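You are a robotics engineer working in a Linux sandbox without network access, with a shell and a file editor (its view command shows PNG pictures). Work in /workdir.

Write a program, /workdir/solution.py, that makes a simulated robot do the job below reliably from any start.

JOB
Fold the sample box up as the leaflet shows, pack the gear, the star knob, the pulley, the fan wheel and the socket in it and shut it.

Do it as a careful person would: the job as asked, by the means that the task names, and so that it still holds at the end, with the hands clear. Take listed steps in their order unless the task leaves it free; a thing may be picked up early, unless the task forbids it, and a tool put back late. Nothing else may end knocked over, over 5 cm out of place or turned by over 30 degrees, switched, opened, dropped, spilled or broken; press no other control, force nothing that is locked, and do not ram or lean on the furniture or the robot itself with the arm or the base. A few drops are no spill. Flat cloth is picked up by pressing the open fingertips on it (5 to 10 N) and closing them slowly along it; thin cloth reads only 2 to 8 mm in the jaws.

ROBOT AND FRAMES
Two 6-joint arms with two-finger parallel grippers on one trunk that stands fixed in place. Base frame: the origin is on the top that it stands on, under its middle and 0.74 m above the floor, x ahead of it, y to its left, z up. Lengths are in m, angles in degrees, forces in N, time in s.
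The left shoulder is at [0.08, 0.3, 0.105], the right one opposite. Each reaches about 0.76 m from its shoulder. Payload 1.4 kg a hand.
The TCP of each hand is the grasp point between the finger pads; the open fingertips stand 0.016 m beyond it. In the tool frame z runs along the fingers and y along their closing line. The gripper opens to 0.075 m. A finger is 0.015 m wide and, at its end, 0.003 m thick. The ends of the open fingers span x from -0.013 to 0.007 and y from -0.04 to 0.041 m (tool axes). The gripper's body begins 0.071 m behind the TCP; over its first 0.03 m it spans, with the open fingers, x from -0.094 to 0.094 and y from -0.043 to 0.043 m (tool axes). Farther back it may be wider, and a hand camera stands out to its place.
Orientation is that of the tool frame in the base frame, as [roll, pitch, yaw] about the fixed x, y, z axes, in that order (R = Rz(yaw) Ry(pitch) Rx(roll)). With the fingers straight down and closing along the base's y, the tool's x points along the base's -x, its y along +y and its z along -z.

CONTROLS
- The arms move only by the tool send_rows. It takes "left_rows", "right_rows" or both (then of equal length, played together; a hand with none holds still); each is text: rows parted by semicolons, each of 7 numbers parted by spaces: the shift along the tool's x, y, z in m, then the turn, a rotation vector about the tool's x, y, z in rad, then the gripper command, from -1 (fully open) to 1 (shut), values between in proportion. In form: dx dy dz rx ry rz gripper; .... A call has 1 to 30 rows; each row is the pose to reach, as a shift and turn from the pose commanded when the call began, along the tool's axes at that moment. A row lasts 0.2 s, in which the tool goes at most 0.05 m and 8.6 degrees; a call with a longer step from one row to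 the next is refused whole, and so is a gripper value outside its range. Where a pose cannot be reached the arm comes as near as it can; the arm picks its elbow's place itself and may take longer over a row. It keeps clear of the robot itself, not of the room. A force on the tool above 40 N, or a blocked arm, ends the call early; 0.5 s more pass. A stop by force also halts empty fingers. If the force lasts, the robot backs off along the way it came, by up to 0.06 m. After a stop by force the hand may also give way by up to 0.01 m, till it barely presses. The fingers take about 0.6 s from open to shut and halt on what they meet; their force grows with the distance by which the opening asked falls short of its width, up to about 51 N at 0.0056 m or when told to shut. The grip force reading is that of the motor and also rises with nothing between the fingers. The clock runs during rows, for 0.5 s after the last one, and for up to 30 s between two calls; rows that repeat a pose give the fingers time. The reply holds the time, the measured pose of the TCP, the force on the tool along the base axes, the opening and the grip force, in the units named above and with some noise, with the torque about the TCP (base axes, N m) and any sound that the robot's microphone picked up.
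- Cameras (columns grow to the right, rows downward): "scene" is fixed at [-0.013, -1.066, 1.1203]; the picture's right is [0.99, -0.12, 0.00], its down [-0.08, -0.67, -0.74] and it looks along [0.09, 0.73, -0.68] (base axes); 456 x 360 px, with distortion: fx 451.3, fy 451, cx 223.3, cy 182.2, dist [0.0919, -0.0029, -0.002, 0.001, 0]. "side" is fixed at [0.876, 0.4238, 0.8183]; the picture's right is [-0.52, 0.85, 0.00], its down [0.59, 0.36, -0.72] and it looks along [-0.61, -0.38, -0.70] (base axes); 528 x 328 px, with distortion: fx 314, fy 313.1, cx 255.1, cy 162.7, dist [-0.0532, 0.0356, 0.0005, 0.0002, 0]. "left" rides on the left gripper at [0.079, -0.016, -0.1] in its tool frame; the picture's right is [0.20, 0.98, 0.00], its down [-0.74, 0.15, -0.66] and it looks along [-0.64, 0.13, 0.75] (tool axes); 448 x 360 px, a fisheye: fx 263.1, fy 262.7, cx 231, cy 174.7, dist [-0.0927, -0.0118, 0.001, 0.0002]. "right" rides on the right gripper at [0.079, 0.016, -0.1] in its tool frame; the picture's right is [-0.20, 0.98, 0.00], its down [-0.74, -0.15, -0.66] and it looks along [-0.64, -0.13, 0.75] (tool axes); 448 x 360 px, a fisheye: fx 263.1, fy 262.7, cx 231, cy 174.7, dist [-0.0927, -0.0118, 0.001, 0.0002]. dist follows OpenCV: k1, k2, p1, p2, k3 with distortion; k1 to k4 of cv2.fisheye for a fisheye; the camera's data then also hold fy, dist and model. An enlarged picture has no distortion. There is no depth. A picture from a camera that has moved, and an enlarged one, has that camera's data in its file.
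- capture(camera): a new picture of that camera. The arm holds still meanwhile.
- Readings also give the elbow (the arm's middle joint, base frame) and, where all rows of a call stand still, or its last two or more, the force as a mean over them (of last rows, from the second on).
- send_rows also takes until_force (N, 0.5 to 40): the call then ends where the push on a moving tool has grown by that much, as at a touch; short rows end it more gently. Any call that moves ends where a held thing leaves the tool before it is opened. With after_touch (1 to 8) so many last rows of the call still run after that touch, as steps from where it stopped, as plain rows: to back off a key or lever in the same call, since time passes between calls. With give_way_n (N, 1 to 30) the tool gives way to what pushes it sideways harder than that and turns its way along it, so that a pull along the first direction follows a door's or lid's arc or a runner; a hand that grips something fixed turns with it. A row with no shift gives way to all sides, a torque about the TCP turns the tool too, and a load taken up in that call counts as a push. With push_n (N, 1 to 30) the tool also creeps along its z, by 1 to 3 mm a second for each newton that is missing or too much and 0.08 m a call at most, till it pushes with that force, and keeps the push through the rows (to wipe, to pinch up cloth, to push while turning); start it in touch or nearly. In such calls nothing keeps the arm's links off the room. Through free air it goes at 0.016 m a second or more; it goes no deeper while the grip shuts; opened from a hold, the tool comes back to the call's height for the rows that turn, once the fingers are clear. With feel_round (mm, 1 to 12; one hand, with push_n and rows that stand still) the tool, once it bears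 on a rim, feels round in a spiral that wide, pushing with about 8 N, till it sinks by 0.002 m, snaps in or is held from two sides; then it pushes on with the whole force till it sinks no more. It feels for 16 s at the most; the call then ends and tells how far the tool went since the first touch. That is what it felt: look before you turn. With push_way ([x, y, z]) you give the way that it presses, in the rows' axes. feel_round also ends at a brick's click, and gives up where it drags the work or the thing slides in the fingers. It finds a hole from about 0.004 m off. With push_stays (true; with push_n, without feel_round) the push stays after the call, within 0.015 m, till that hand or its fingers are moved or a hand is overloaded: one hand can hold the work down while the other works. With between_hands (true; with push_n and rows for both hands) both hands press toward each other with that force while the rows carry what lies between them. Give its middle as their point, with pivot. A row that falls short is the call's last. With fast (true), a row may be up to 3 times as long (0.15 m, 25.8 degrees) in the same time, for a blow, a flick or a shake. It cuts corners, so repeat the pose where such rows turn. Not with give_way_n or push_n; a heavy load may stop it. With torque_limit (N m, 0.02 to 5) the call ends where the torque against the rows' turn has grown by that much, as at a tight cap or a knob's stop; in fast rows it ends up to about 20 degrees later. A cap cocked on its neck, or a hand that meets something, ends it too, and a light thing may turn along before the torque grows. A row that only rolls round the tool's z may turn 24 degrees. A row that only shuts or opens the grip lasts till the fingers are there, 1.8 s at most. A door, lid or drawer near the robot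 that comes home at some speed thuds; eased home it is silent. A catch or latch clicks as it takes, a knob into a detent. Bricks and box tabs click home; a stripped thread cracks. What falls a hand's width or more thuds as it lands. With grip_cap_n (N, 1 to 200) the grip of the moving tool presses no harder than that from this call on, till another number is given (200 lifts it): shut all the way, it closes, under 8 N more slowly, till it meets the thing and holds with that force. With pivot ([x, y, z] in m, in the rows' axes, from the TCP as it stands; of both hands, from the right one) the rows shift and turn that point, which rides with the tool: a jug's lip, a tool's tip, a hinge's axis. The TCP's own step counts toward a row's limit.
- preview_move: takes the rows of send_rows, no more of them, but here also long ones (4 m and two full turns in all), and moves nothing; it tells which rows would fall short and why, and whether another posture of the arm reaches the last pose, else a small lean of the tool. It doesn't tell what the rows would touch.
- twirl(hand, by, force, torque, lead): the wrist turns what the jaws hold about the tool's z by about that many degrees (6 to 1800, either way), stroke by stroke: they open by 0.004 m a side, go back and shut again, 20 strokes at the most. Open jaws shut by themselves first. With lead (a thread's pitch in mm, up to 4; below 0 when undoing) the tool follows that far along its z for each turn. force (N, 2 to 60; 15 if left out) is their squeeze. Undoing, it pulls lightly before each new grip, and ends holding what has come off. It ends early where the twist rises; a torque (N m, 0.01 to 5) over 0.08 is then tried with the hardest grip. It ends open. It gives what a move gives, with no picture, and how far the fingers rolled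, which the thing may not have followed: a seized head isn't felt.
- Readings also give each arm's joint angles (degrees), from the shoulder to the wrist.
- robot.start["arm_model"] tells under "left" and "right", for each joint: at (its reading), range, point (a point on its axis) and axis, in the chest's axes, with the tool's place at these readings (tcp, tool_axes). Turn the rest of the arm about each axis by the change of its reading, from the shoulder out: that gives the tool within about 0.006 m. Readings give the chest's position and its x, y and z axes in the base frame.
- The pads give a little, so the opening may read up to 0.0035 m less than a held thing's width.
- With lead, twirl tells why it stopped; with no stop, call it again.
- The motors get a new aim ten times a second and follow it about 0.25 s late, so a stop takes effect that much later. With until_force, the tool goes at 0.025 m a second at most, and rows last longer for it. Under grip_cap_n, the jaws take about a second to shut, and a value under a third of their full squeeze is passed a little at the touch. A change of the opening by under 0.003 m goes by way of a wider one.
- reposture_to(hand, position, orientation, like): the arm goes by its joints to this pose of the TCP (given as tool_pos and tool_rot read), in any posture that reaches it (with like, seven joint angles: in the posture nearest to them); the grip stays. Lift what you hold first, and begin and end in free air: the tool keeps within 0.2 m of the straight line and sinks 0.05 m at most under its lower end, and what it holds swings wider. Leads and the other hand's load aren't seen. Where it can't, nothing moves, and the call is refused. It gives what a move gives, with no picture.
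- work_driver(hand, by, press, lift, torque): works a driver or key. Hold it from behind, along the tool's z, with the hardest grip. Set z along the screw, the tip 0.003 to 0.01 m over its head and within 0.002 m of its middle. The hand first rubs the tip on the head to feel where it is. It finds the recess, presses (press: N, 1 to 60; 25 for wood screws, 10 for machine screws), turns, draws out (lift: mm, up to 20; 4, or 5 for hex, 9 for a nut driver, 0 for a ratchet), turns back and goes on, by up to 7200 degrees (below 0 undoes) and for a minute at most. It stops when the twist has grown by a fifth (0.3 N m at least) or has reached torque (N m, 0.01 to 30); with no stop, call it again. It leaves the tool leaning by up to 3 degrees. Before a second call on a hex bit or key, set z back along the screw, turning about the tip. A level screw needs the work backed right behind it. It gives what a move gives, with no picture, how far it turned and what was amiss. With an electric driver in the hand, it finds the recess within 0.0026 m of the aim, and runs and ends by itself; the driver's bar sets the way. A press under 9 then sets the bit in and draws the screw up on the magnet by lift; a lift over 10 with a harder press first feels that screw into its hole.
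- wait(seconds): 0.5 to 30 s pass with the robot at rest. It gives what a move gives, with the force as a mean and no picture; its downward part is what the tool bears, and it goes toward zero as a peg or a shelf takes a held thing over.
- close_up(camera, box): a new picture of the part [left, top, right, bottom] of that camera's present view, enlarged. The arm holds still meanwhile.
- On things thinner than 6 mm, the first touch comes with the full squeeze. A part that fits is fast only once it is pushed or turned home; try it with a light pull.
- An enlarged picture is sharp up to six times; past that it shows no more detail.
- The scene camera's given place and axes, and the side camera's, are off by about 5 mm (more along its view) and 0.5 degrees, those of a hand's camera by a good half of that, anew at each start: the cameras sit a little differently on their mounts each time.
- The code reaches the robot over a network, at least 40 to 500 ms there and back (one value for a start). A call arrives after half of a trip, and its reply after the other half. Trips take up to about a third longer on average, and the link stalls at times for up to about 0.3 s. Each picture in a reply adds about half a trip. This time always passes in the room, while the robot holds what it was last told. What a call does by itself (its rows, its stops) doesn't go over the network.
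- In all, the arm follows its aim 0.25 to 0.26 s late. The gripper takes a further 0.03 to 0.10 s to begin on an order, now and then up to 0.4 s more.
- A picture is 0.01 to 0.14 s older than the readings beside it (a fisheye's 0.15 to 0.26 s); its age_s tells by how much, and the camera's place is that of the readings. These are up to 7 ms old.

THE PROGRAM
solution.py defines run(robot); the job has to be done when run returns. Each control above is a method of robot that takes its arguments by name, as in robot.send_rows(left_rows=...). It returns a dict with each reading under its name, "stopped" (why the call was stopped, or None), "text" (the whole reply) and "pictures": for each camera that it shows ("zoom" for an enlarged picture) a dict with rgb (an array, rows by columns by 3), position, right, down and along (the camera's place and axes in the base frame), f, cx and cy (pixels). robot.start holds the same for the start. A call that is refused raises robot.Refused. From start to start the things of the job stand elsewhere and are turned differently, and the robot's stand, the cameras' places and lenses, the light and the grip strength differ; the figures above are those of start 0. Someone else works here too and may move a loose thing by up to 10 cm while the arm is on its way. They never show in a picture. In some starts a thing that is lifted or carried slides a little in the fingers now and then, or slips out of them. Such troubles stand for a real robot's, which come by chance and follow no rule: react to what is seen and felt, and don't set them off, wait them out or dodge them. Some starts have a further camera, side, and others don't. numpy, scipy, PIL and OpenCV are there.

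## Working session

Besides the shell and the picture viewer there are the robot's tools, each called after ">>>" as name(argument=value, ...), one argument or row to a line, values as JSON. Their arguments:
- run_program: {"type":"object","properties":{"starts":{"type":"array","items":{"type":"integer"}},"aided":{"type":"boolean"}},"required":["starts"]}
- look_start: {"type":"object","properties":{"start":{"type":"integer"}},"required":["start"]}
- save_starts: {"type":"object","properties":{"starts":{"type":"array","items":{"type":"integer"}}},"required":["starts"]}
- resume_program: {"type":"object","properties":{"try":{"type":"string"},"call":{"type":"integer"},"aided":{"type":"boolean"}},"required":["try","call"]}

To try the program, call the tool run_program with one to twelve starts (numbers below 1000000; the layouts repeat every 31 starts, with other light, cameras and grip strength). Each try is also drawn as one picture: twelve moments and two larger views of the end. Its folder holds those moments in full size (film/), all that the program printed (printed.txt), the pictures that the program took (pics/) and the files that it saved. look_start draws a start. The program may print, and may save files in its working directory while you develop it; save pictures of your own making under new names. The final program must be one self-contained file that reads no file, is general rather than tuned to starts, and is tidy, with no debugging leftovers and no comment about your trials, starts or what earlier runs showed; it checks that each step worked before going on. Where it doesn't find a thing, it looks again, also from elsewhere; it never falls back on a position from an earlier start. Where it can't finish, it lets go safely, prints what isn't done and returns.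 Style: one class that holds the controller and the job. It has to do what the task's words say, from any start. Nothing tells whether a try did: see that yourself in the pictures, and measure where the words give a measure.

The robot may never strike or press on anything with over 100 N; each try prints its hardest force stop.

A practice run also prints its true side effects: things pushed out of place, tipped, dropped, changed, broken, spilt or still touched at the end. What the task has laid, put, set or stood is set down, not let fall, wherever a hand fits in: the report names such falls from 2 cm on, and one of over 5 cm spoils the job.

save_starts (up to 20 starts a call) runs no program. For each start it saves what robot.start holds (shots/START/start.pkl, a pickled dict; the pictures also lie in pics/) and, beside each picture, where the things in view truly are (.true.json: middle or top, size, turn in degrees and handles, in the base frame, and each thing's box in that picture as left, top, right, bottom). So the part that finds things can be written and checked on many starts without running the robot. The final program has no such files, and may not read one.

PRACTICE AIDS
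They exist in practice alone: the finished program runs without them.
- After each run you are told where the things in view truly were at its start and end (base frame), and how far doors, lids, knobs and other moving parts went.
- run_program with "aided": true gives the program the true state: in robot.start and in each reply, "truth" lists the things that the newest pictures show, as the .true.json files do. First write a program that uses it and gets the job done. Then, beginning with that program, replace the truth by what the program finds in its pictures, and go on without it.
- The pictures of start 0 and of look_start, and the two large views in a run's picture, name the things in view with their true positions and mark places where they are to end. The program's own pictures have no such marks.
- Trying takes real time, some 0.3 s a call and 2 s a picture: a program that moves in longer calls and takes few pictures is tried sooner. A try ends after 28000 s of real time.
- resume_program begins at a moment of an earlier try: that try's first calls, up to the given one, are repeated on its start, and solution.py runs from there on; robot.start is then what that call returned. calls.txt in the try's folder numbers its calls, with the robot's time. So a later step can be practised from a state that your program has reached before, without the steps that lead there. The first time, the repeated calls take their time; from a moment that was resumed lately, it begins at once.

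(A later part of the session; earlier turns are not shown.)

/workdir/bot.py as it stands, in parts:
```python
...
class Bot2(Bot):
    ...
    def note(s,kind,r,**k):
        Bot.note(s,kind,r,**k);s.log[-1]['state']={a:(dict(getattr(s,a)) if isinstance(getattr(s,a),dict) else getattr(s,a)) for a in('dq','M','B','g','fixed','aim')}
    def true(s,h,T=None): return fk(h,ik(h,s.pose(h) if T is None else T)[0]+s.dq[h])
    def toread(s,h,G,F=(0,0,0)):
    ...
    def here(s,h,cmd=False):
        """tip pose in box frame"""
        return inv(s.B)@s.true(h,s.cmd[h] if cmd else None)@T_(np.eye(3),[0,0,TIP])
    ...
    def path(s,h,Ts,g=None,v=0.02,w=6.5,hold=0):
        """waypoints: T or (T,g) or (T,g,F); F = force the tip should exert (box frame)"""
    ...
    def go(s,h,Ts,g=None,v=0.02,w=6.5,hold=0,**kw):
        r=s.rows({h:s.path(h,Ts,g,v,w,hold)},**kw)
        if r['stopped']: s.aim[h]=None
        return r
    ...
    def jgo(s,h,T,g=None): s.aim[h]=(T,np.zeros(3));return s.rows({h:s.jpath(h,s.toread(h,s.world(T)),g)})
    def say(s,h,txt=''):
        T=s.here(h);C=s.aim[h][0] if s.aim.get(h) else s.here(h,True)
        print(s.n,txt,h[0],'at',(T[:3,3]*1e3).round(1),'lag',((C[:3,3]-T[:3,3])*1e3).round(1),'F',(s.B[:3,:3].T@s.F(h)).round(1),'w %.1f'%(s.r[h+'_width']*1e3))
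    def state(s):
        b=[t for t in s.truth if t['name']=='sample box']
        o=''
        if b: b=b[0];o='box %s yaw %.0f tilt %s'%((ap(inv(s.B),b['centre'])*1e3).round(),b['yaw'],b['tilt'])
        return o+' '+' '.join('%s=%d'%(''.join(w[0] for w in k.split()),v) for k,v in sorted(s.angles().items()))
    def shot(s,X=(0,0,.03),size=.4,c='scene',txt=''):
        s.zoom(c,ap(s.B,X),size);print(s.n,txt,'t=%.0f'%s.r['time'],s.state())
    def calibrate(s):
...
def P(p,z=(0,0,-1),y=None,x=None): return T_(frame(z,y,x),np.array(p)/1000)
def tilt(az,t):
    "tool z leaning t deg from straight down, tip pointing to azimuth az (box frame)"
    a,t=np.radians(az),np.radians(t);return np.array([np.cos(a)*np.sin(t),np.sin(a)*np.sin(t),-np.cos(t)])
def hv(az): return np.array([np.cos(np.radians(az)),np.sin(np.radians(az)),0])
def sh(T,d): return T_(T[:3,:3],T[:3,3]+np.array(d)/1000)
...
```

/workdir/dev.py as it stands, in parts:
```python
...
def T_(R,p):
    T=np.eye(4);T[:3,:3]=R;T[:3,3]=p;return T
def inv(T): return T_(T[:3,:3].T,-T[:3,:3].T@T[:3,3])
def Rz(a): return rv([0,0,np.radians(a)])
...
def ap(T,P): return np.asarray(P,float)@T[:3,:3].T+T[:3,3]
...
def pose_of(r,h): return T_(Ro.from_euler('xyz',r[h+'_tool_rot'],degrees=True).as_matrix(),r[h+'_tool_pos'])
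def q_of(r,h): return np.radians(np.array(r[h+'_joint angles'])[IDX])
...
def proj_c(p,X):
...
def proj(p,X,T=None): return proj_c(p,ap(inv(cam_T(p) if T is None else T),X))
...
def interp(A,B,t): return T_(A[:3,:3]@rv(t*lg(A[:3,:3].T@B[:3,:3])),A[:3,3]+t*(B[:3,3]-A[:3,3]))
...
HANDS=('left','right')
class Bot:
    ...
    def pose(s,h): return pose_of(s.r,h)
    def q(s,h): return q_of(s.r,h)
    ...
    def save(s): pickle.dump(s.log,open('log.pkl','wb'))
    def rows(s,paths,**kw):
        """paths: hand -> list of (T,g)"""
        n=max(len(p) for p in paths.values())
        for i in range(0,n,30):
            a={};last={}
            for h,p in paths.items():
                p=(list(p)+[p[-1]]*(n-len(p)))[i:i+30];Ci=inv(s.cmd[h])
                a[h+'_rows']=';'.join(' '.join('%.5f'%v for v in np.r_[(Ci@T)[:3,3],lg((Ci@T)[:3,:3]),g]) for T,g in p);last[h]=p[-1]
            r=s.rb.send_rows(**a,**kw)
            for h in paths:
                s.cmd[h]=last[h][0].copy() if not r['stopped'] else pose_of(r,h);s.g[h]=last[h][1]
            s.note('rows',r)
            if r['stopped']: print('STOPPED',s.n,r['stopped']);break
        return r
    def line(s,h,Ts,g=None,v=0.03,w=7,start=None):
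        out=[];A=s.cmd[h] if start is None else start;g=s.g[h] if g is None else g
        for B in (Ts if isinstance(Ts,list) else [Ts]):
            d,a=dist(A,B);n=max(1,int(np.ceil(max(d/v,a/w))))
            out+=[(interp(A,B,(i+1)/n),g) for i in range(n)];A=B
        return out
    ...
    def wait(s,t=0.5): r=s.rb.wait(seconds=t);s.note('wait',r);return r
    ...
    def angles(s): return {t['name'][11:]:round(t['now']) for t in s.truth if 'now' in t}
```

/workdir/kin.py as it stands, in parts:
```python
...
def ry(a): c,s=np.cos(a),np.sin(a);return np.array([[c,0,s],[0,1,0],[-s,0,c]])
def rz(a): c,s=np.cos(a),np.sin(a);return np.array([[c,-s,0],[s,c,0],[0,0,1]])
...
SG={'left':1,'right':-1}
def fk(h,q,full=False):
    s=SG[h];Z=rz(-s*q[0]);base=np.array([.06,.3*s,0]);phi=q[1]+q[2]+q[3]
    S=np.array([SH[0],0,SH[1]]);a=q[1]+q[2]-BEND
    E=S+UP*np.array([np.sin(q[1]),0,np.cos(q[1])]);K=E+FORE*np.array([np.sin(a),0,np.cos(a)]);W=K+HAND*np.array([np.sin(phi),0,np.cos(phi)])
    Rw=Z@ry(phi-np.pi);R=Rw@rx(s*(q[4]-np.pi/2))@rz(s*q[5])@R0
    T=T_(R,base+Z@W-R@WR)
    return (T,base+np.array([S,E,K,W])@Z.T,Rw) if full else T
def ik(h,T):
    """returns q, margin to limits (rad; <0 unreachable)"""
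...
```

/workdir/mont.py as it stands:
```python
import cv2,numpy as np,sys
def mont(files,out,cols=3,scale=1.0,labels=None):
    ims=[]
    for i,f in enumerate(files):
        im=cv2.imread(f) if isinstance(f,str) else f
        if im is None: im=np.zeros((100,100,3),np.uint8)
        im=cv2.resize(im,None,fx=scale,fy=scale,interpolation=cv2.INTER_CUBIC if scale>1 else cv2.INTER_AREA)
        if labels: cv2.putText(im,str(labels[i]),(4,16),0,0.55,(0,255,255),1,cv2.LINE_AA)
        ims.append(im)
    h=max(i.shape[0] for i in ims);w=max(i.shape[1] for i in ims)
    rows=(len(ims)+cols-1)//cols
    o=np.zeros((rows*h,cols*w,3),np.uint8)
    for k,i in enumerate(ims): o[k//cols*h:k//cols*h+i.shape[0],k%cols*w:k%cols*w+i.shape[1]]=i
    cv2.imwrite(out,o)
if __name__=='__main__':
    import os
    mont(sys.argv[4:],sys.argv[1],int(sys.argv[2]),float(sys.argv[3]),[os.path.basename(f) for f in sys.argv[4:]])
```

```bash
cd /workdir; cat > shape.py <<'E'
from kin import *
# spheres: (link, x,y,z, r) in mm; links: U upper arm (x along it), F forearm (x from elbow along its tube), W wrist (at W; x outward, z up), T tool (tip frame)
def _l(k,a,b,n): return [(k,)+tuple(v) for v in np.linspace(a,b,n)]
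SPH=_l('U',(0,0,0,45),(264,0,0,45),2)+_l('U',(50,0,0,33),(215,0,0,33),5)\
 +_l('F',(50,0,60,40),(245,0,60,40),2)+_l('F',(90,0,60,30),(210,0,60,30),4)\
 +[('W',0,0,0,40),('W',42,0,0,38),('W',70,0,0,38),('W',42,0,42,30)]\
 +_l('T',(-44,0,-150,33),(-44,0,-105,33),3)+[('T',x,y,-85,18) for x in(-82,-56,-30,-6) for y in(-32,0,32)]+[('T',-85,0,-105,20)]\
 +_l('T',(5,0,-122,9),(60,0,-122,9),5)+[('T',82,0,-120,22)]
def frames(h,q):
    T,Pts,Rw=fk(h,q,True);lat=Rw[:,1];Z=rz(-SG[h]*q[0])
    return dict(U=T_(Z@ry(q[1]-np.pi/2),Pts[0]),F=T_(Z@ry(q[1]+q[2]-np.pi/2),Pts[1]),W=T_(Rw,Pts[3]),T=T@T_(np.eye(3),[0,0,.016]))
def spheres(h,q,S=SPH):
    f=frames(h,q);return np.array([ap(f[s[0]],np.array(s[1:4])/1e3) for s in S]),np.array([s[4] for s in S])/1e3
def clear(ql,qr,who=False):
    a,ra=spheres('left',ql);b,rb=spheres('right',qr);D=np.linalg.norm(a[:,None]-b[None],axis=2)-ra[:,None]-rb[None]
    return (D.min(),np.unravel_index(D.argmin(),D.shape)) if who else D.min()
if __name__=='__main__':
    L=pickle.load(open('runs/023_start0/log.pkl','rb'));ims=[]
    for l in L[:8]:
        p=l['pic'];h=l['hand'];im=p['rgb'][:,:,::-1].copy();im=cv2.convertScaleAbs(im,alpha=1.6)
        C,r=spheres(h,q_of(l['r'],h))
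        for c,u,rr in zip(C,proj(p,C),r): cv2.circle(im,tuple(np.int32(u)),int(rr*p['f']/np.linalg.norm(c-p['position'])),(0,255,255),1,cv2.LINE_AA)
        ims.append(cv2.resize(im,(500,int(500*im.shape[0]/im.shape[1]))))
    cv2.imwrite('v/a.png',np.vstack([np.hstack(ims[:4]),np.hstack(ims[4:])]))
    import re
    res=[]
    for A,PR,t in pickle.load(open('runs/023_start0/probe.pkl','rb')):
        m=re.match(r'right hand would fall short: row (\d+).*?the arm would meet the other arm; short by ([\d.]+) m and ([\d.]+)',t)
        if not m or 'left hand' in t or int(m[1])<3: continue
        k=int(m[1])-1;T=interp(PR[k],PR[k-1],min(1,float(m[2])/.0107))
        d,(i,j)=clear(ik('left',A)[0],ik('right',T)[0],True);res.append((d*1e3,i,j))
    res=np.array(res);print(len(res),np.percentile(res[:,0],[0,5,25,50,75,95,100]))
    for i,s in enumerate(SPH):
        v=res[(res[:,1]==i)|(res[:,2]==i),0]
        if len(v): print(s[0],np.round(s[1:]),len(v),np.percentile(v,[0,50,100]).round())
E
python3 shape.py
```

```text
247 [-49.1686 -28.6844 -18.6667 -11.3166  -2.9649   7.5273  14.497 ]
F [245.   0.  60.  40.] 9 [ 0.  7. 13.]
F [130.   0.  60.  30.] 4 [ 1. 10. 14.]
F [170.   0.  60.  30.] 3 [2. 5. 7.]
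F [210.   0.  60.  30.] 1 [8. 8. 8.]
W [ 0  0  0 40] 27 [-20.  -5.  13.]
W [42  0  0 38] 24 [-26. -13.   9.]
W [70  0  0 38] 125 [-20.  -6.  14.]
W [42  0 42 30] 7 [-6.  2.  7.]
T [ -44.    0. -150.   33.] 4 [-10.  -9.   5.]
T [ -44.    0. -128.   33.] 13 [-47. -25.  -7.]
T [ -44.    0. -105.   33.] 13 [-49. -27. -16.]
T [-82 -32 -85  18] 24 [-31. -15.   8.]
T [-82   0 -85  18] 7 [-24. -20.  -6.]
T [-82  32 -85  18] 16 [-42. -15.  -4.]
T [-56 -32 -85  18] 2 [-13.  -8.  -2.]
T [-56   0 -85  18] 3 [-18. -12. -12.]
T [-56  32 -85  18] 5 [-24. -18.   1.]
T [-30 -32 -85  18] 5 [-34. -17.   7.]
T [-30   0 -85  18] 1 [-30. -30. -30.]
T [-30  32 -85  18] 4 [-34. -26. -18.]
T [ -6 -32 -85  18] 17 [-24. -13.   2.]
T [ -6   0 -85  18] 4 [-27. -21. -11.]
T [ -6  32 -85  18] 29 [-29. -16.   4.]
T [ -85    0 -105   20] 18 [-34. -17.   8.]
T [   5.    0. -122.    9.] 1 [-22. -22. -22.]
T [  19.    0. -122.    9.] 2 [-17. -11.  -5.]
T [  32.    0. -122.    9.] 3 [-22. -18. -11.]
T [  46.    0. -122.    9.] 4 [-27. -18.  -4.]
T [  60.    0. -122.    9.] 1 [-21. -21. -21.]
T [  82    0 -120   22] 69 [-49. -19.  14.]
```

View /workdir/v/a.png

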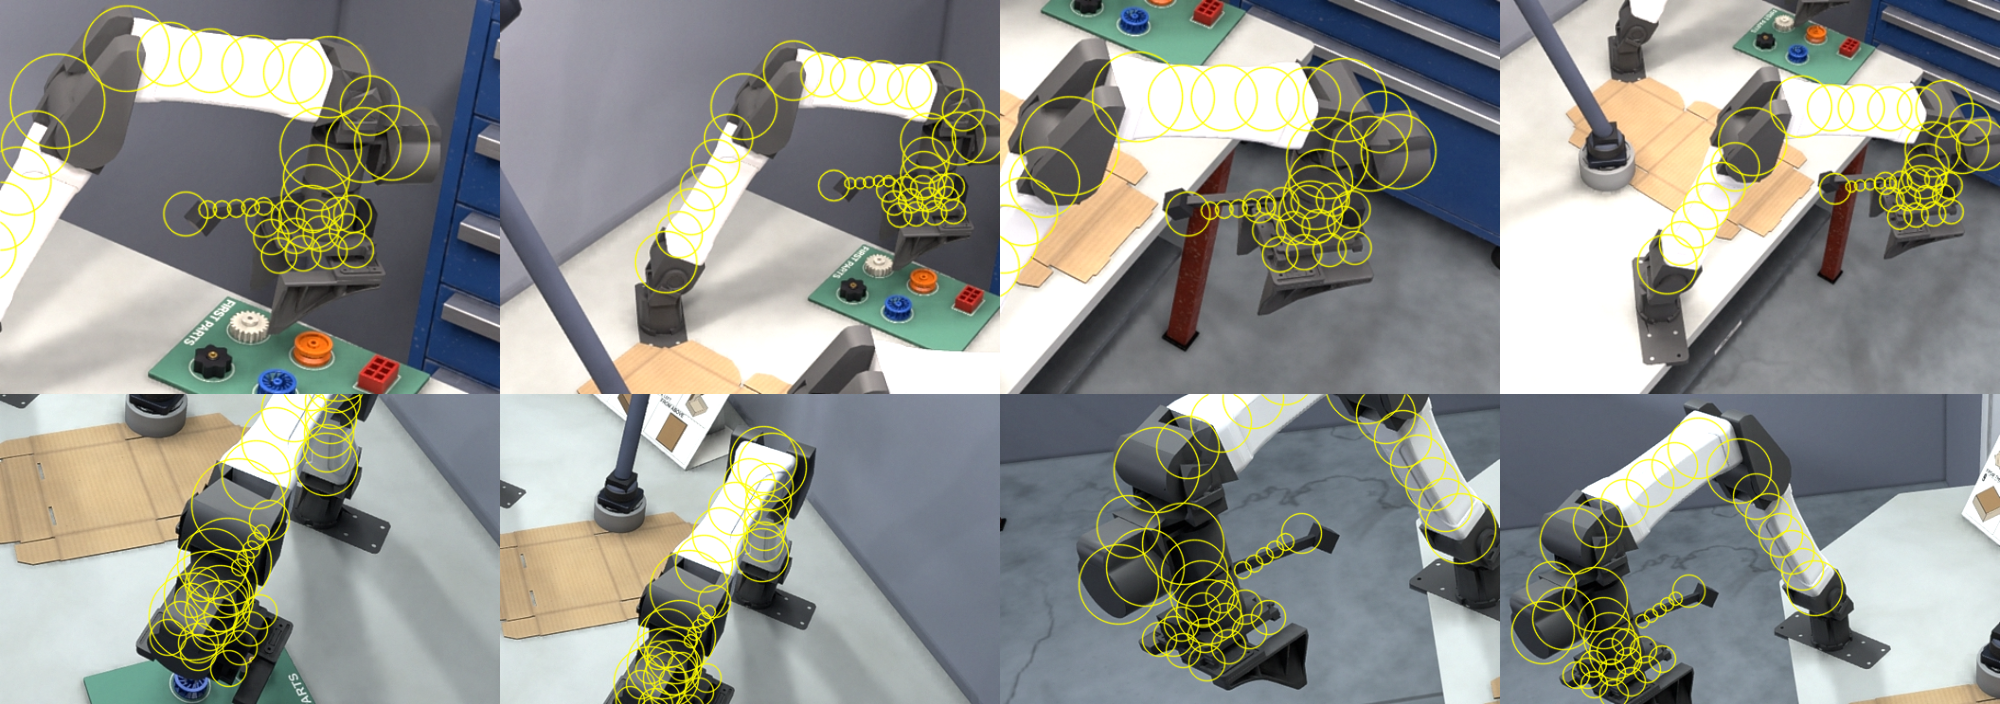

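```bash
cd /workdir; python3 - <<'E'
s=open('shape.py').read()
s=s.replace("_l('F',(50,0,60,40),(245,0,60,40),2)+_l('F',(90,0,60,30),(210,0,60,30),4)","_l('F',(50,0,60,44),(245,0,60,46),2)+_l('F',(90,0,60,36),(210,0,60,36),4)").replace("('W',0,0,0,40),('W',42,0,0,38),('W',70,0,0,38)","('W',0,0,0,42),('W',42,0,0,38),('W',70,0,0,41)")
open('shape.py','w').write(s)
s=open('dev.py').read()
s=s.replace("""                s.cmd[h]=last[h][0].copy() if not r['stopped'] else pose_of(r,h);s.g[h]=last[h][1]
""","""                short=[k for k in r if k.startswith(h+' hand out of reach')]
                s.cmd[h]=last[h][0].copy() if not(r['stopped'] or short) else pose_of(r,h);s.g[h]=last[h][1]
            for t in r['text'].split('\\n'):
                if not t.startswith(('left_','right_','time','chest','left joints','right joints')): print('  >>',s.n+1,t[:200])
""")
open('dev.py','w').write(s)
s=open('bot.py').read()
s=s.replace("from kin import *","from shape import *")
s=s.replace("    def true(s,h,T=None)","""    def rows(s,paths,**kw):
        n=max(len(p) for p in paths.values());m=9
        for i in range(n):
            q=[ik(h,paths[h][min(i,len(paths[h])-1)][0] if h in paths else s.pose(h))[0]+s.dq[h] for h in HANDS];d,w=clear(*q,True)
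            if d<m: m,who=d,w
        if m<.02: print('  CLEAR %.0f'%(m*1e3),SPH[who[0]],SPH[who[1]])
        if m<-.005: raise RuntimeError('arms collide')
        return Bot.rows(s,paths,**kw)
    def fitB(s):
        T={t['name'][11:]:t for t in s.truth if t['name'].startswith('sample box')};A=[];Bp=[]
        for k,v in(('left side',(-86.5,0)),('right side',(86.5,0)),('front wall',(0,-76.5)),('back wall',(0,76.5))):
            if k in T: A.append(v);Bp.append(T[k]['pivot'][:2])
        if '' not in T: print('no box seen');return
        A=np.array(A+[(0,0)])/1e3;Bp=np.array(Bp+[T['']['centre'][:2]]);y0=T['']['yaw']
        x=least_squares(lambda x:np.r_[((A@Rz(x[2])[:2,:2].T+x[:2]-Bp)/.0003).ravel(),(x[2]-y0)/.3],[*Bp[-1],y0]).x
        old=s.B;s.B=T_(Rz(x[2]),[x[0],x[1],0]);D=inv(s.B)@old
        s.aim={h:(D@a[0],D[:3,:3]@a[1]) for h,a in s.aim.items() if a}
        return D
    def true(s,h,T=None)""")
s=s.replace("""print(s.n,txt,'t=%.0f'%s.r['time'],s.state())""","""print(s.n,txt,'t=%.0f'%s.r['time'],s.state());s.fitB()""")
s=s.replace("""o='box %s yaw %.0f tilt %s'%((ap(inv(s.B),b['centre'])*1e3).round(),b['yaw'],b['tilt'])""","""o='box %s y%.0f t%s'%((ap(inv(s.B),b['centre'])*1e3).round(),b['yaw'],b['tilt'])""")
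s=s.replace("""for k,v in sorted(s.angles().items()))""","""for k,v in sorted(s.angles().items()) if v)""")
open('bot.py','w').write(s)
E
python3 shape.py | head -1
cat > job.py <<'E'
from bot import *
L,R='left','right';Z=np.array([0,0,1.])
class Job(Bot2):
    def W(b,h): return b.r[h+'_width']*1e3
    def look(b,t='',X=(0,0,.02),size=.35): b.shot(X,size,txt=t)
    def prise(b,h,edge,u,xdir,top=28,press=26,cap=13):
        """edge: point on the free edge (mm), u: outward"""
        u=np.array(u,float);A=np.array([edge[0],edge[1],3.])-70*u
        def G(a,w):
            a=np.radians(a);return P(A+(u*np.cos(a)+Z*np.sin(a))*w/2,u*np.sin(a)-Z*np.cos(a),x=xdir)
        F=(0,0,-press);g0=sh(G(-4.5,75),(0,0,1.5))
        b.jgo(h,sh(g0,(0,0,55)),-1);b.go(h,sh(g0,(0,0,7)),hold=1)
        b.go(h,[g0,(g0,None,(0,0,-14))],v=.005,hold=1);b.say(h,'press')
        T=b.here(h);print('   roll %.1f'%np.degrees(np.arcsin(T[:3,2]@u)))
        b.go(h,(sh(G(-3,70),(0,0,1)),1,(0,0,-14)),hold=4,g=1,grip_cap_n=cap);b.say(h,'sq')
        for a in np.linspace(4,top,4):
            if b.W(h)<50: break
            b.go(h,(G(a,b.W(h)-1),1,F),w=3);b.say(h,'a%d'%a)
        b.look('held')
        b.go(h,(G(a,75),-1,F),hold=1);b.go(h,[G(a,75),sh(G(a/2,75),(0,0,50))],grip_cap_n=200);b.look('free')
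    def press(b,h,T,f=20,g=1,up=60):
        b.jgo(h,sh(T,(0,0,up)),g);b.go(h,sh(T,(0,0,5)),hold=1);b.go(h,[T,(T,None,(0,0,-f))],hold=1);b.say(h,'hold')
    def unpress(b,h,up=60): T=b.aim[h][0];b.go(h,[T,sh(T,(0,0,up))])
E
cat > solution.py <<'E'
import sys;sys.path.insert(0,'/workdir')
from job import *
def run(robot):
    b=Job(robot,'007_start1',23)
    try:
        b.prise(L,(-132,10),(-1,0,0),hv(90))
        b.prise(L,(132,10),(1,0,0),hv(90))
        b.press(L,P((55,10,3),tilt(180,15),x=hv(90)));b.look()
        u=np.array([-1.,0,0]);hp=np.array([-86.5,0,1.5])
        def at(a,ov=0,gap=0,lean=10):
            a=np.radians(a);E=hp+45.5*(np.cos(a)*u+np.sin(a)*Z)+1.5*(np.sin(a)*u-np.cos(a)*Z)
            return P(E-ov*Z+(2+gap+.15*ov+ov*np.tan(np.radians(-lean)))*u,tilt(0,lean),x=hv(-90))
        a0=b.angles().get('left side',20)
        if a0<8: return
        ov=min(12,45.5*np.sin(np.radians(a0))-4)
        b.jgo(R,sh(at(a0,ov,10),(0,0,50)),g=1);b.go(R,[at(a0,ov,10),at(a0,ov,0)],v=.008,hold=1);b.say(R)
        for a,h in((a0,5),(45,6),(60,5),(75,4),(90,3),(100,3),(110,3)):
            b.go(R,(at(a,ov if a<70 else 12),None,(h,0,0)),v=.004);b.say(R,'a%d'%a)
            if a>=30: b.look()
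        b.go(R,at(70,10,10),hold=1);b.look('free')
    finally: b.save()
E
```

```text
247 [-49.1686 -29.63   -21.9111 -14.8612  -7.2046   1.4132  11.3143]
```

>>> resume_program(
  try="007_start1",
  call=23,
  aided=true,
)

```text
start 1: the program ran to its end; ended at 106 s after 43 calls; force stops 0; side effects: sample box is still touched; sample box left side is still touched; picture: runs/024_start1/film.png
truly, at the start (base frame, m): sample box middle [0.224, 0.011, 0.002], turned 70.0 degrees; gear middle [0.411, 0.369, 0.017], turned -142.0 degrees; sample box inside top [0.223, 0.011, 0.003], turned 70.0 degrees; star knob middle [0.348, 0.32, 0.017], turned -142.0 degrees; pulley middle [0.459, 0.308, 0.017], turned -142.0 degrees; fan wheel middle [0.396, 0.258, 0.017], turned -142.0 degrees; socket middle [0.507, 0.246, 0.017], turned -142.0 degrees; sample board middle [0.424, 0.288, 0.004], turned -142.0 degrees; sample box left front ear middle [0.283, -0.126, 0.002], turned to -0.0 degrees (shut 90.0, open 0.0); sample box right front ear middle [0.357, 0.079, 0.002], turned to -0.0 degrees (shut 90.0, open 0.0); sample box right side middle [0.261, 0.114, 0.002], turned to 0.0 degrees (shut 90.0, open 0.0); sample box inner wall middle [0.366, -0.04, 0.002], turned to 0.0 degrees (shut 90.0, open 0.0); sample box wall top middle [0.342, -0.032, 0.002], turned to -0.0 degrees (shut 90.0, open 0.0); sample box right back ear middle [0.169, 0.147, 0.002], turned to 0.0 degrees (shut 90.0, open 0.0); sample box front wall middle [0.318, -0.023, 0.002], turned to -0.0 degrees (shut 90.0, open 0.0); sample box left side middle [0.187, -0.092, 0.002], turned to 0.0 degrees (shut 90.0, open 0.0)
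truly, at the end (base frame, m): sample box middle [0.224, 0.011, 0.002], turned 70.0 degrees; gear middle [0.411, 0.369, 0.017], turned -142.0 degrees; sample box inside top [0.223, 0.012, 0.003], turned 70.0 degrees; star knob middle [0.348, 0.32, 0.017], turned -142.0 degrees; pulley middle [0.459, 0.308, 0.017], turned -142.0 degrees; fan wheel middle [0.396, 0.258, 0.017], turned -142.0 degrees; socket middle [0.507, 0.246, 0.017], turned -142.0 degrees; sample box left side middle [0.191, -0.083, 0.02], turned to 53.1 degrees (shut 90.0, open 0.0); sample box right side middle [0.261, 0.114, 0.002], turned to 0.1 degrees (shut 90.0, open 0.0); sample box left back ear middle [0.098, -0.05, 0.019], turned to 0.2 degrees (shut 90.0, open 0.0); sample box right back ear middle [0.168, 0.147, 0.002], turned to 0.1 degrees (shut 90.0, open 0.0); sample box back wall middle [0.131, 0.044, 0.002], turned to 0.1 degrees (shut 90.0, open 0.0); sample box left front ear middle [0.286, -0.117, 0.02], turned to -0.0 degrees (shut 90.0, open 0.0); sample box right front ear middle [0.357, 0.079, 0.002], turned to 0.1 degrees (shut 90.0, open 0.0); sample box front wall middle [0.318, -0.022, 0.002], turned to 0.0 degrees (shut 90.0, open 0.0); sample box wall top middle [0.342, -0.031, 0.002], turned to -0.0 degrees (shut 90.0, open 0.0)
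truly, parts that move: sample box left front ear turns from 90 (shut) to 0 (open) degrees: -0 at the start, -0 to -0 on the way, -0 at the end; sample box right front ear turns from 90 (shut) to 0 (open) degrees: -0 at the start, -0 to 0.1 on the way, 0.1 at the end; sample box right side turns from 90 (shut) to 0 (open) degrees: 0 at the start, 0 to 11.4 on the way, 0.1 at the end; sample box inner wall turns from 90 (shut) to 0 (open) degrees: 0 at the start, 0 to 0 on the way, -0 at the end; sample box wall top turns from 90 (shut) to 0 (open) degrees: -0 at the start, -0 to -0 on the way, -0 at the end; sample box right back ear turns from 90 (shut) to 0 (open) degrees: 0 at the start, 0 to 0.1 on the way, 0.1 at the end; sample box front wall turns from 90 (shut) to 0 (open) degrees: -0 at the start, -0 to 0.1 on the way, 0 at the end; sample box left side turns from 90 (shut) to 0 (open) degrees: 0 at the start, 0 to 99.1 on the way, 53.1 at the end
26 press l at [-100.3   11.8    1.6] lag [ 1.  -1.8 -0. ] F [ 0.3 -2.1 19.6] w 74.1
   roll -3.8
27 sq l at [-101.5   11.2    0.5] lag [ 4.5 -1.2  1.7] F [-3.7 -2.9 17. ] w 61.3
28 a4 l at [-97.8  11.6   1.2] lag [ 5.7 -1.6  3.9] F [-6.5 -1.5 28.7] w 60.6
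29 a12 l at [-96.   12.1   5.4] lag [ 4.9 -2.1  3.8] F [-5.8 -0.3 27.3] w 59.8
30 a20 l at [-93.8  12.8   9.1] lag [ 4.1 -2.8  3.9] F [-2.2  1.7 24.5] w 57.9
31 a28 l at [-91.5  13.5  12.4] lag [ 4.4 -3.5  3.9] F [-2.7 -1.2 24.2] w 55.8
32 held t=56 box [-3.  1.  2.] y70 t0 ls=44
35 free t=61 box [1. 0. 2.] y70 t0 ls=18
38 press l at [100.8   9.3  -0.3] lag [-1.4  0.7  1.9] F [-2.8 -4.5 14.6] w 74.4
   roll -4.0
39 sq l at [100.9  10.3  -1. ] lag [-4.  -0.3  3.2] F [ 3.  -1.6 10.2] w 61.9
40 a4 l at [99.7 11.   2.5] lag [-7.3 -1.   2.7] F [ 5.7 -3.5 25.3] w 61.5
41 a12 l at [83.6  9.4  2.2] lag [8.  0.6 7.1] F [-2.7 -2.7 16.9] w 20.6
42 held t=74 box [ 2. -0.  2.] y70 t0 ls=18
45 free t=79 box [-1.  1.  2.] y70 t0 ls=18
48 hold l at [57.2 10.2 -0.2] lag [-2.2 -0.2  3.2] F [ 0.9 -1.7 17.8] w 0.0
49  t=85 box [0. 0. 2.] y70 t0 ls=18
51  r at [-132.8    1.2    4.2] lag [ 0.8 -1.2 -0.1] F [-3.4 -1.  -0.8] w 0.1
52 a18 r at [-130.4    1.6    5.4] lag [-1.6 -1.6 -1.4] F [-1.9  0.5  0.3] w 0.1
53 a45 r at [-119.6    1.6   23.4] lag [-1.9 -1.6 -0.9] F [-5.9  0.7 -3.9] w 0.1
54  t=96 box [0. 0. 2.] y70 t0 ls=46
55 a60 r at [-112.2    1.5   30.4] lag [-0.1 -1.5 -0.4] F [-6.4 -0.5 -5.2] w 0.1
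56  t=98 box [0. 0. 2.] y70 t0 ls=58
57 a75 r at [-108.9    1.5   32.4] lag [ 7.5 -1.5  0.6] F [-7.   1.1 -0.4] w 0.1
58  t=99 box [0. 0. 2.] y70 t0 ls=63
59 a90 r at [-104.6    1.7   34.3] lag [14.9 -1.7  0.7] F [-9.3  0.6  5.8] w 0.1
60  t=101 box [0. 0. 2.] y70 t0 ls=70
61 a100 r at [-89.2   1.1  34.8] lag [ 7.5 -1.1 -0.2] F [-4.7  0.2  1.5] w 0.1
62  t=102 box [0. 0. 2.] y70 t0 ls=91
63 a110 r at [-83.5   1.   32.1] lag [ 9.5 -1.   0.6] F [-7.   0.6  0.2] w 0.1
64  t=104 box [0. 0. 2.] y70 t0 ls=99
66 free t=106 box [0. 0. 2.] y70 t0 ls=53
```

```bash
cd /workdir; cat > solution.py <<'E'
import sys;sys.path.insert(0,'/workdir')
from job import *
def run(robot):
    b=Job(robot,'024_start1',66)
    try:
        u=np.array([-1.,0,0]);hp=np.array([-86.5,0,1.5])
        def at(a,gap=0,f=0,r=35,lean=10):
            a=np.radians(a);d=np.cos(a)*u+np.sin(a)*Z;n=np.sin(a)*u-np.cos(a)*Z
            return (P(hp+r*d+(3.5+gap)*n,tilt(0,lean),x=hv(-90)),None,-f*n)
        b.go(R,P((-135,0,25),tilt(0,10),x=hv(-90)),hold=1);b.look('free')
        b.unpress(L,20);b.go(L,P((80,10,23),tilt(180,25),x=hv(90)));b.press(L,P((80,10,3),tilt(180,25),x=hv(90)),up=15);b.look('free')
        for top,hold in((100,15),(125,0),(150,0),(150,15),(175,0),(175,20)):
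            a0=b.angles().get('left side',60)
            path=[at(a,0,np.interp(a,[a0,a0+40],[0,6])) for a in np.linspace(max(a0,70),top,10)]
            b.go(R,path,hold=1,v=.008)
            if hold: b.wait(hold)
            b.say(R);b.look('held %d'%hold)
            b.go(R,[at(a,4) for a in np.linspace(top,70,6)]+[P((-135,0,28),tilt(0,10),x=hv(-90))],hold=1);b.look('free')
        b.wait(20);b.look('later')
    finally: b.save()
E
```

```text
(no output)
```

>>> resume_program(
  try="024_start1",
  call=66,
  aided=true,
)

```text
start 1: the program ran to its end; ended at 230 s after 37 calls; force stops 0; side effects: sample box is still touched; picture: runs/025_start1/film.png
truly, at the start (base frame, m): sample box middle [0.224, 0.011, 0.002], turned 70.0 degrees; gear middle [0.411, 0.369, 0.017], turned -142.0 degrees; sample box inside top [0.223, 0.011, 0.003], turned 70.0 degrees; star knob middle [0.348, 0.32, 0.017], turned -142.0 degrees; pulley middle [0.459, 0.308, 0.017], turned -142.0 degrees; fan wheel middle [0.396, 0.258, 0.017], turned -142.0 degrees; socket middle [0.507, 0.246, 0.017], turned -142.0 degrees; sample board middle [0.424, 0.288, 0.004], turned -142.0 degrees; sample box left front ear middle [0.283, -0.126, 0.002], turned to -0.0 degrees (shut 90.0, open 0.0); sample box right front ear middle [0.357, 0.079, 0.002], turned to -0.0 degrees (shut 90.0, open 0.0); sample box right side middle [0.261, 0.114, 0.002], turned to 0.0 degrees (shut 90.0, open 0.0); sample box inner wall middle [0.366, -0.04, 0.002], turned to 0.0 degrees (shut 90.0, open 0.0); sample box wall top middle [0.342, -0.032, 0.002], turned to -0.0 degrees (shut 90.0, open 0.0); sample box right back ear middle [0.169, 0.147, 0.002], turned to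 0.0 degrees (shut 90.0, open 0.0); sample box front wall middle [0.318, -0.023, 0.002], turned to -0.0 degrees (shut 90.0, open 0.0); sample box left side middle [0.187, -0.092, 0.002], turned to 0.0 degrees (shut 90.0, open 0.0)
truly, at the end (base frame, m): sample box middle [0.223, 0.008, 0.002], turned 70.0 degrees; gear middle [0.411, 0.369, 0.017], turned -142.0 degrees; sample box inside top [0.221, 0.009, 0.003], turned 70.0 degrees; star knob middle [0.348, 0.32, 0.017], turned -142.0 degrees; pulley middle [0.459, 0.308, 0.017], turned -142.0 degrees; fan wheel middle [0.396, 0.258, 0.017], turned -142.0 degrees; socket middle [0.507, 0.246, 0.017], turned -142.0 degrees; sample box right side middle [0.26, 0.111, 0.004], turned to 5.5 degrees (shut 90.0, open 0.0); sample box left side middle [0.194, -0.071, 0.024], turned to 96.6 degrees (shut 90.0, open 0.0); sample box right back ear middle [0.167, 0.144, 0.004], turned to 0.0 degrees (shut 90.0, open 0.0); sample box left back ear middle [0.103, -0.057, 0.026], turned to -45.3 degrees (shut 90.0, open 0.0); sample box left front ear middle [0.275, -0.121, 0.026], turned to -45.2 degrees (shut 90.0, open 0.0); sample box right front ear middle [0.355, 0.076, 0.004], turned to -0.0 degrees (shut 90.0, open 0.0); sample box back wall middle [0.129, 0.042, 0.002], turned to 0.2 degrees (shut 90.0, open 0.0); sample box front wall middle [0.316, -0.025, 0.002], turned to 0.1 degrees (shut 90.0, open 0.0); sample box wall top middle [0.341, -0.034, 0.002], turned to -0.0 degrees (shut 90.0, open 0.0)
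truly, parts that move: sample box left front ear turns from 90 (shut) to 0 (open) degrees: -0 at the start, -78.9 to -0 on the way, -45.2 at the end; sample box right front ear turns from 90 (shut) to 0 (open) degrees: -0 at the start, -0 to -0 on the way, -0 at the end; sample box right side turns from 90 (shut) to 0 (open) degrees: 0 at the start, 0 to 23.2 on the way, 5.5 at the end; sample box inner wall turns from 90 (shut) to 0 (open) degrees: 0 at the start, 0 to 0 on the way, -0 at the end; sample box wall top turns from 90 (shut) to 0 (open) degrees: -0 at the start, -0 to -0 on the way, -0 at the end; sample box right back ear turns from 90 (shut) to 0 (open) degrees: 0 at the start, 0 to 0.1 on the way, 0 at the end; sample box front wall turns from 90 (shut) to 0 (open) degrees: -0 at the start, -0 to 0.1 on the way, 0.1 at the end; sample box left side turns from 90 (shut) to 0 (open) degrees: 0 at the start, 0 to 161.3 on the way, 96.6 at the end
68 free t=104 box [-3. -0.  2.] y70 t0 ls=53 rs=5
73 hold l at [82.2 10.4 -0.7] lag [-2.2 -0.4  3.7] F [ 1.   0.2 17.9] w 0.1
74 free t=113 box [-0.  0.  2.] y70 t0 ls=53 rs=5
76  r at [-80.    0.9  38.6] lag [-3.9 -0.9 -2. ] F [-4.6 -0.2 -0.5] w 0.1
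77 held 15 t=132 box [-0.  0.  3.] y70 t1 ls=103 rs=5
79 free t=136 box [-0. -0.  2.] y70 t0 ls=59 rs=5
80  r at [-68.9   1.4  32.3] lag [-0.4 -1.4 -0.2] F [-6.3  0.5  1.7] w 0.1
81 held 0 t=140 box [-0. -0.  2.] y70 t0 ls=122 rs=5
83 free t=143 box [-0. -0.  2.] y70 t0 ls=66 rs=5
84  r at [-61.3   1.5  23.6] lag [ 3.4 -1.5 -1.5] F [-4.7  1.  11.7] w 0.1
85 held 0 t=147 box [-0. -0.  1.] y70 t0 lbe=-12 lfe=-12 ls=141 rs=6
87 free t=150 box [-0. -0.  2.] y70 t0 lbe=-1 lfe=-1 ls=76 rs=6
89  r at [-56.8   1.   23.7] lag [-1.2 -1.  -1.7] F [-3.   1.1  9.6] w 0.1
90 held 15 t=170 box [-0. -0.  1.] y70 t0 lbe=-24 lfe=-24 ls=145 rs=6
92 free t=173 box [-0. -0.  2.] y70 t0 lbe=-11 lfe=-11 ls=86 rs=6
93  r at [-52.3   1.2  12.9] lag [ 0.3 -1.2 -4.9] F [-4.   4.6 21.6] w 0.1
94 held 0 t=177 box [-0. -0.  1.] y70 t0 lbe=-77 lfe=-77 ls=161 rs=6
96 free t=181 box [-0. -0.  2.] y70 t0 lbe=-38 lfe=-38 ls=91 rs=6
98  r at [-52.7   0.5  12.1] lag [ 0.8 -0.5 -4. ] F [-3.9  3.9 21.5] w 0.1
99 held 20 t=206 box [-0. -0.  1.] y70 t0 lbe=-79 lfe=-79 ls=161 rs=6
101 free t=209 box [-0. -0.  2.] y70 t0 lbe=-45 lfe=-45 ls=97 rs=6
103 later t=230 box [-0. -0.  2.] y70 t0 lbe=-45 lfe=-45 ls=97 rs=6
```

```bash
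cd /workdir
cat > solution.py <<'E'
import sys;sys.path.insert(0,'/workdir')
from job import *
def run(robot):
    b=Job(robot,'024_start1',35)
    try:
        h=L;edge=(132,10);u=np.array([1.,0,0]);xdir=hv(90);A=np.array([edge[0],edge[1],3.])-70*u
        def G(a,w):
            a=np.radians(a);return P(A+(u*np.cos(a)+Z*np.sin(a))*w/2,u*np.sin(a)-Z*np.cos(a),x=xdir)
        def z(t):
            p=b.pics[h];sg=np.sign(b.here(h)[:3,1]@u)
            uv=proj_c(p,ap(inv(b.M[h]),[0,sg*b.W(h)/2e3,.013]));r=robot.close_up(camera=h,box=[int(uv[0]-37),int(uv[1]-30),int(uv[0]+38),int(uv[1]+30)]);b.note('zoom',r,pic=r['pictures']['zoom'])
            b.say(h,t);print('    ',b.r[h+'_grasp_force'],b.state())
        b.pics[h]=pickle.load(open('/workdir/shots/1/start.pkl','rb'))['pictures'][h]
        F=(0,0,-20);g0=sh(G(-3.5,75),(0,0,1))
        b.jgo(h,sh(g0,(0,0,55)),-1);b.go(h,sh(g0,(0,0,7)),hold=1);z('above')
        b.go(h,[g0,(g0,None,F)],v=.005,hold=1);z('press')
        b.go(h,(sh(G(-3,70),(0,0,1)),1,F),hold=4,g=1,grip_cap_n=13);z('sq')
        for a in (0,3,6,9,12,16,20,25,30):
            if b.W(h)<50: break
            b.go(h,(G(a,b.W(h)-1),1,F),w=3);z('a%d'%a)
    finally: b.save()
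E
```

```text
(no output)
```

>>> resume_program(
  try="024_start1",
  call=35,
  aided=true,
)

```text
start 1: the program ran to its end; ended at 81 s after 21 calls; force stops 0; side effects: sample box is still touched; picture: runs/026_start1/film.png
truly, at the start (base frame, m): sample box middle [0.224, 0.011, 0.002], turned 70.0 degrees; gear middle [0.411, 0.369, 0.017], turned -142.0 degrees; sample box inside top [0.223, 0.011, 0.003], turned 70.0 degrees; star knob middle [0.348, 0.32, 0.017], turned -142.0 degrees; pulley middle [0.459, 0.308, 0.017], turned -142.0 degrees; fan wheel middle [0.396, 0.258, 0.017], turned -142.0 degrees; socket middle [0.507, 0.246, 0.017], turned -142.0 degrees; sample board middle [0.424, 0.288, 0.004], turned -142.0 degrees; sample box left front ear middle [0.283, -0.126, 0.002], turned to -0.0 degrees (shut 90.0, open 0.0); sample box right front ear middle [0.357, 0.079, 0.002], turned to -0.0 degrees (shut 90.0, open 0.0); sample box right side middle [0.261, 0.114, 0.002], turned to 0.0 degrees (shut 90.0, open 0.0); sample box inner wall middle [0.366, -0.04, 0.002], turned to 0.0 degrees (shut 90.0, open 0.0); sample box wall top middle [0.342, -0.032, 0.002], turned to -0.0 degrees (shut 90.0, open 0.0); sample box right back ear middle [0.169, 0.147, 0.002], turned to 0.0 degrees (shut 90.0, open 0.0); sample box front wall middle [0.318, -0.023, 0.002], turned to -0.0 degrees (shut 90.0, open 0.0); sample box left side middle [0.187, -0.092, 0.002], turned to 0.0 degrees (shut 90.0, open 0.0)
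truly, at the end (base frame, m): sample box middle [0.226, 0.014, 0.002], turned 71.0 degrees; gear middle [0.411, 0.369, 0.017], turned -142.0 degrees; star knob middle [0.348, 0.32, 0.017], turned -142.0 degrees; pulley middle [0.459, 0.308, 0.017], turned -142.0 degrees; fan wheel middle [0.396, 0.258, 0.017], turned -142.0 degrees; socket middle [0.507, 0.246, 0.017], turned -142.0 degrees; sample box right side middle [0.262, 0.116, 0.005], turned to 10.1 degrees (shut 90.0, open 0.0); sample box right back ear middle [0.169, 0.149, 0.005], turned to 0.1 degrees (shut 90.0, open 0.0); sample box right front ear middle [0.358, 0.082, 0.006], turned to 0.0 degrees (shut 90.0, open 0.0); sample box back wall middle [0.132, 0.047, 0.002], turned to 0.1 degrees (shut 90.0, open 0.0); sample box front wall middle [0.319, -0.02, 0.002], turned to 0.0 degrees (shut 90.0, open 0.0); sample box wall top middle [0.344, -0.028, 0.002], turned to 0.0 degrees (shut 90.0, open 0.0); sample box inner wall middle [0.368, -0.037, 0.002], turned to 0.0 degrees (shut 90.0, open 0.0); sample box left side middle [0.19, -0.088, 0.009], turned to 18.1 degrees (shut 90.0, open 0.0); sample box right lid wing middle [0.074, 0.172, 0.002], turned to 0.0 degrees (shut 90.0, open 0.0); sample box lid middle [0.043, 0.078, 0.002], turned to -0.0 degrees (shut 90.0, open 0.0)
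truly, parts that move: sample box left front ear turns from 90 (shut) to 0 (open) degrees: -0 at the start, -0 to -0 on the way, -0 at the end; sample box right front ear turns from 90 (shut) to 0 (open) degrees: -0 at the start, -0 to -0 on the way, 0 at the end; sample box right side turns from 90 (shut) to 0 (open) degrees: 0 at the start, 0 to 30 on the way, 10.1 at the end; sample box inner wall turns from 90 (shut) to 0 (open) degrees: 0 at the start, 0 to 0 on the way, 0 at the end; sample box wall top turns from 90 (shut) to 0 (open) degrees: -0 at the start, -0 to -0 on the way, 0 at the end; sample box right back ear turns from 90 (shut) to 0 (open) degrees: 0 at the start, 0 to 0.1 on the way, 0.1 at the end; sample box front wall turns from 90 (shut) to 0 (open) degrees: -0 at the start, -0 to -0 on the way, 0 at the end; sample box left side turns from 90 (shut) to 0 (open) degrees: 0 at the start, 0 to 44.1 on the way, 18.1 at the end
38 above l at [99.2 10.3  9.4] lag [ 0.2 -0.3 -0.7] F [0.  0.2 0.8] w 75.2
     0.1 box [1. 0. 2.] y70 t0 ls=18
40 press l at [102.1   9.3  -1.7] lag [-2.7  0.7  3.4] F [-2.9 -0.2 19.3] w 74.6
     0.1 box [1. 0. 2.] y70 t0 ls=18
42 sq l at [100.6  10.   -1.8] lag [-3.6 -0.   3.9] F [ 4.1  0.3 16. ] w 69.4
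     10.2 box [ 3. -0.  2.] y70 t0 ls=18
44 a0 l at [100.2   9.9  -0.1] lag [-4.   0.1  3.1] F [ 6.3 -0.1 16.9] w 69.2
     9.6 box [2. 1. 2.] y70 t0 ls=18 rs=5
46 a3 l at [99.8 10.2  1.5] lag [-3.8 -0.2  3.3] F [ 5.6 -1.1 18.1] w 68.8
     8.0 box [2. 1. 2.] y70 t0 ls=18 rs=9
48 a6 l at [99.3 10.3  3.6] lag [-3.6 -0.3  2.9] F [ 5.5 -0.9 19.5] w 68.4
     14.1 box [2. 1. 2.] y70 t0 ls=18 rs=14
50 a9 l at [98.7 10.   5.5] lag [-3.4  0.   2.7] F [ 5.8 -1.2 18.6] w 68.3
     11.5 box [2. 1. 2.] y70 t0 ls=18 rs=19
52 a12 l at [97.7 10.2  7.5] lag [-2.8 -0.2  2.5] F [ 5.   0.8 16.3] w 67.4
     8.5 box [2. 1. 2.] y70 t0 ls=18 rs=24
54 a16 l at [96.8 10.1  9.9] lag [-2.9 -0.1  2.3] F [ 4.1  0.7 18.5] w 66.1
     9.6 box [2. 1. 2.] y70 t0 ls=18 rs=30
56 a20 l at [89.6  9.3  8.7] lag [3.  0.7 5.4] F [-0.1 -0.8 14.1] w 45.7
     0.0 box [ 5. -1.  2.] y71 t0 ls=18 rs=10
```

```bash
cd /workdir; python3 mont.py v/a.png 5 0.8 runs/026_start1/pics/*_zoom.png
```

```text
(no output)
```

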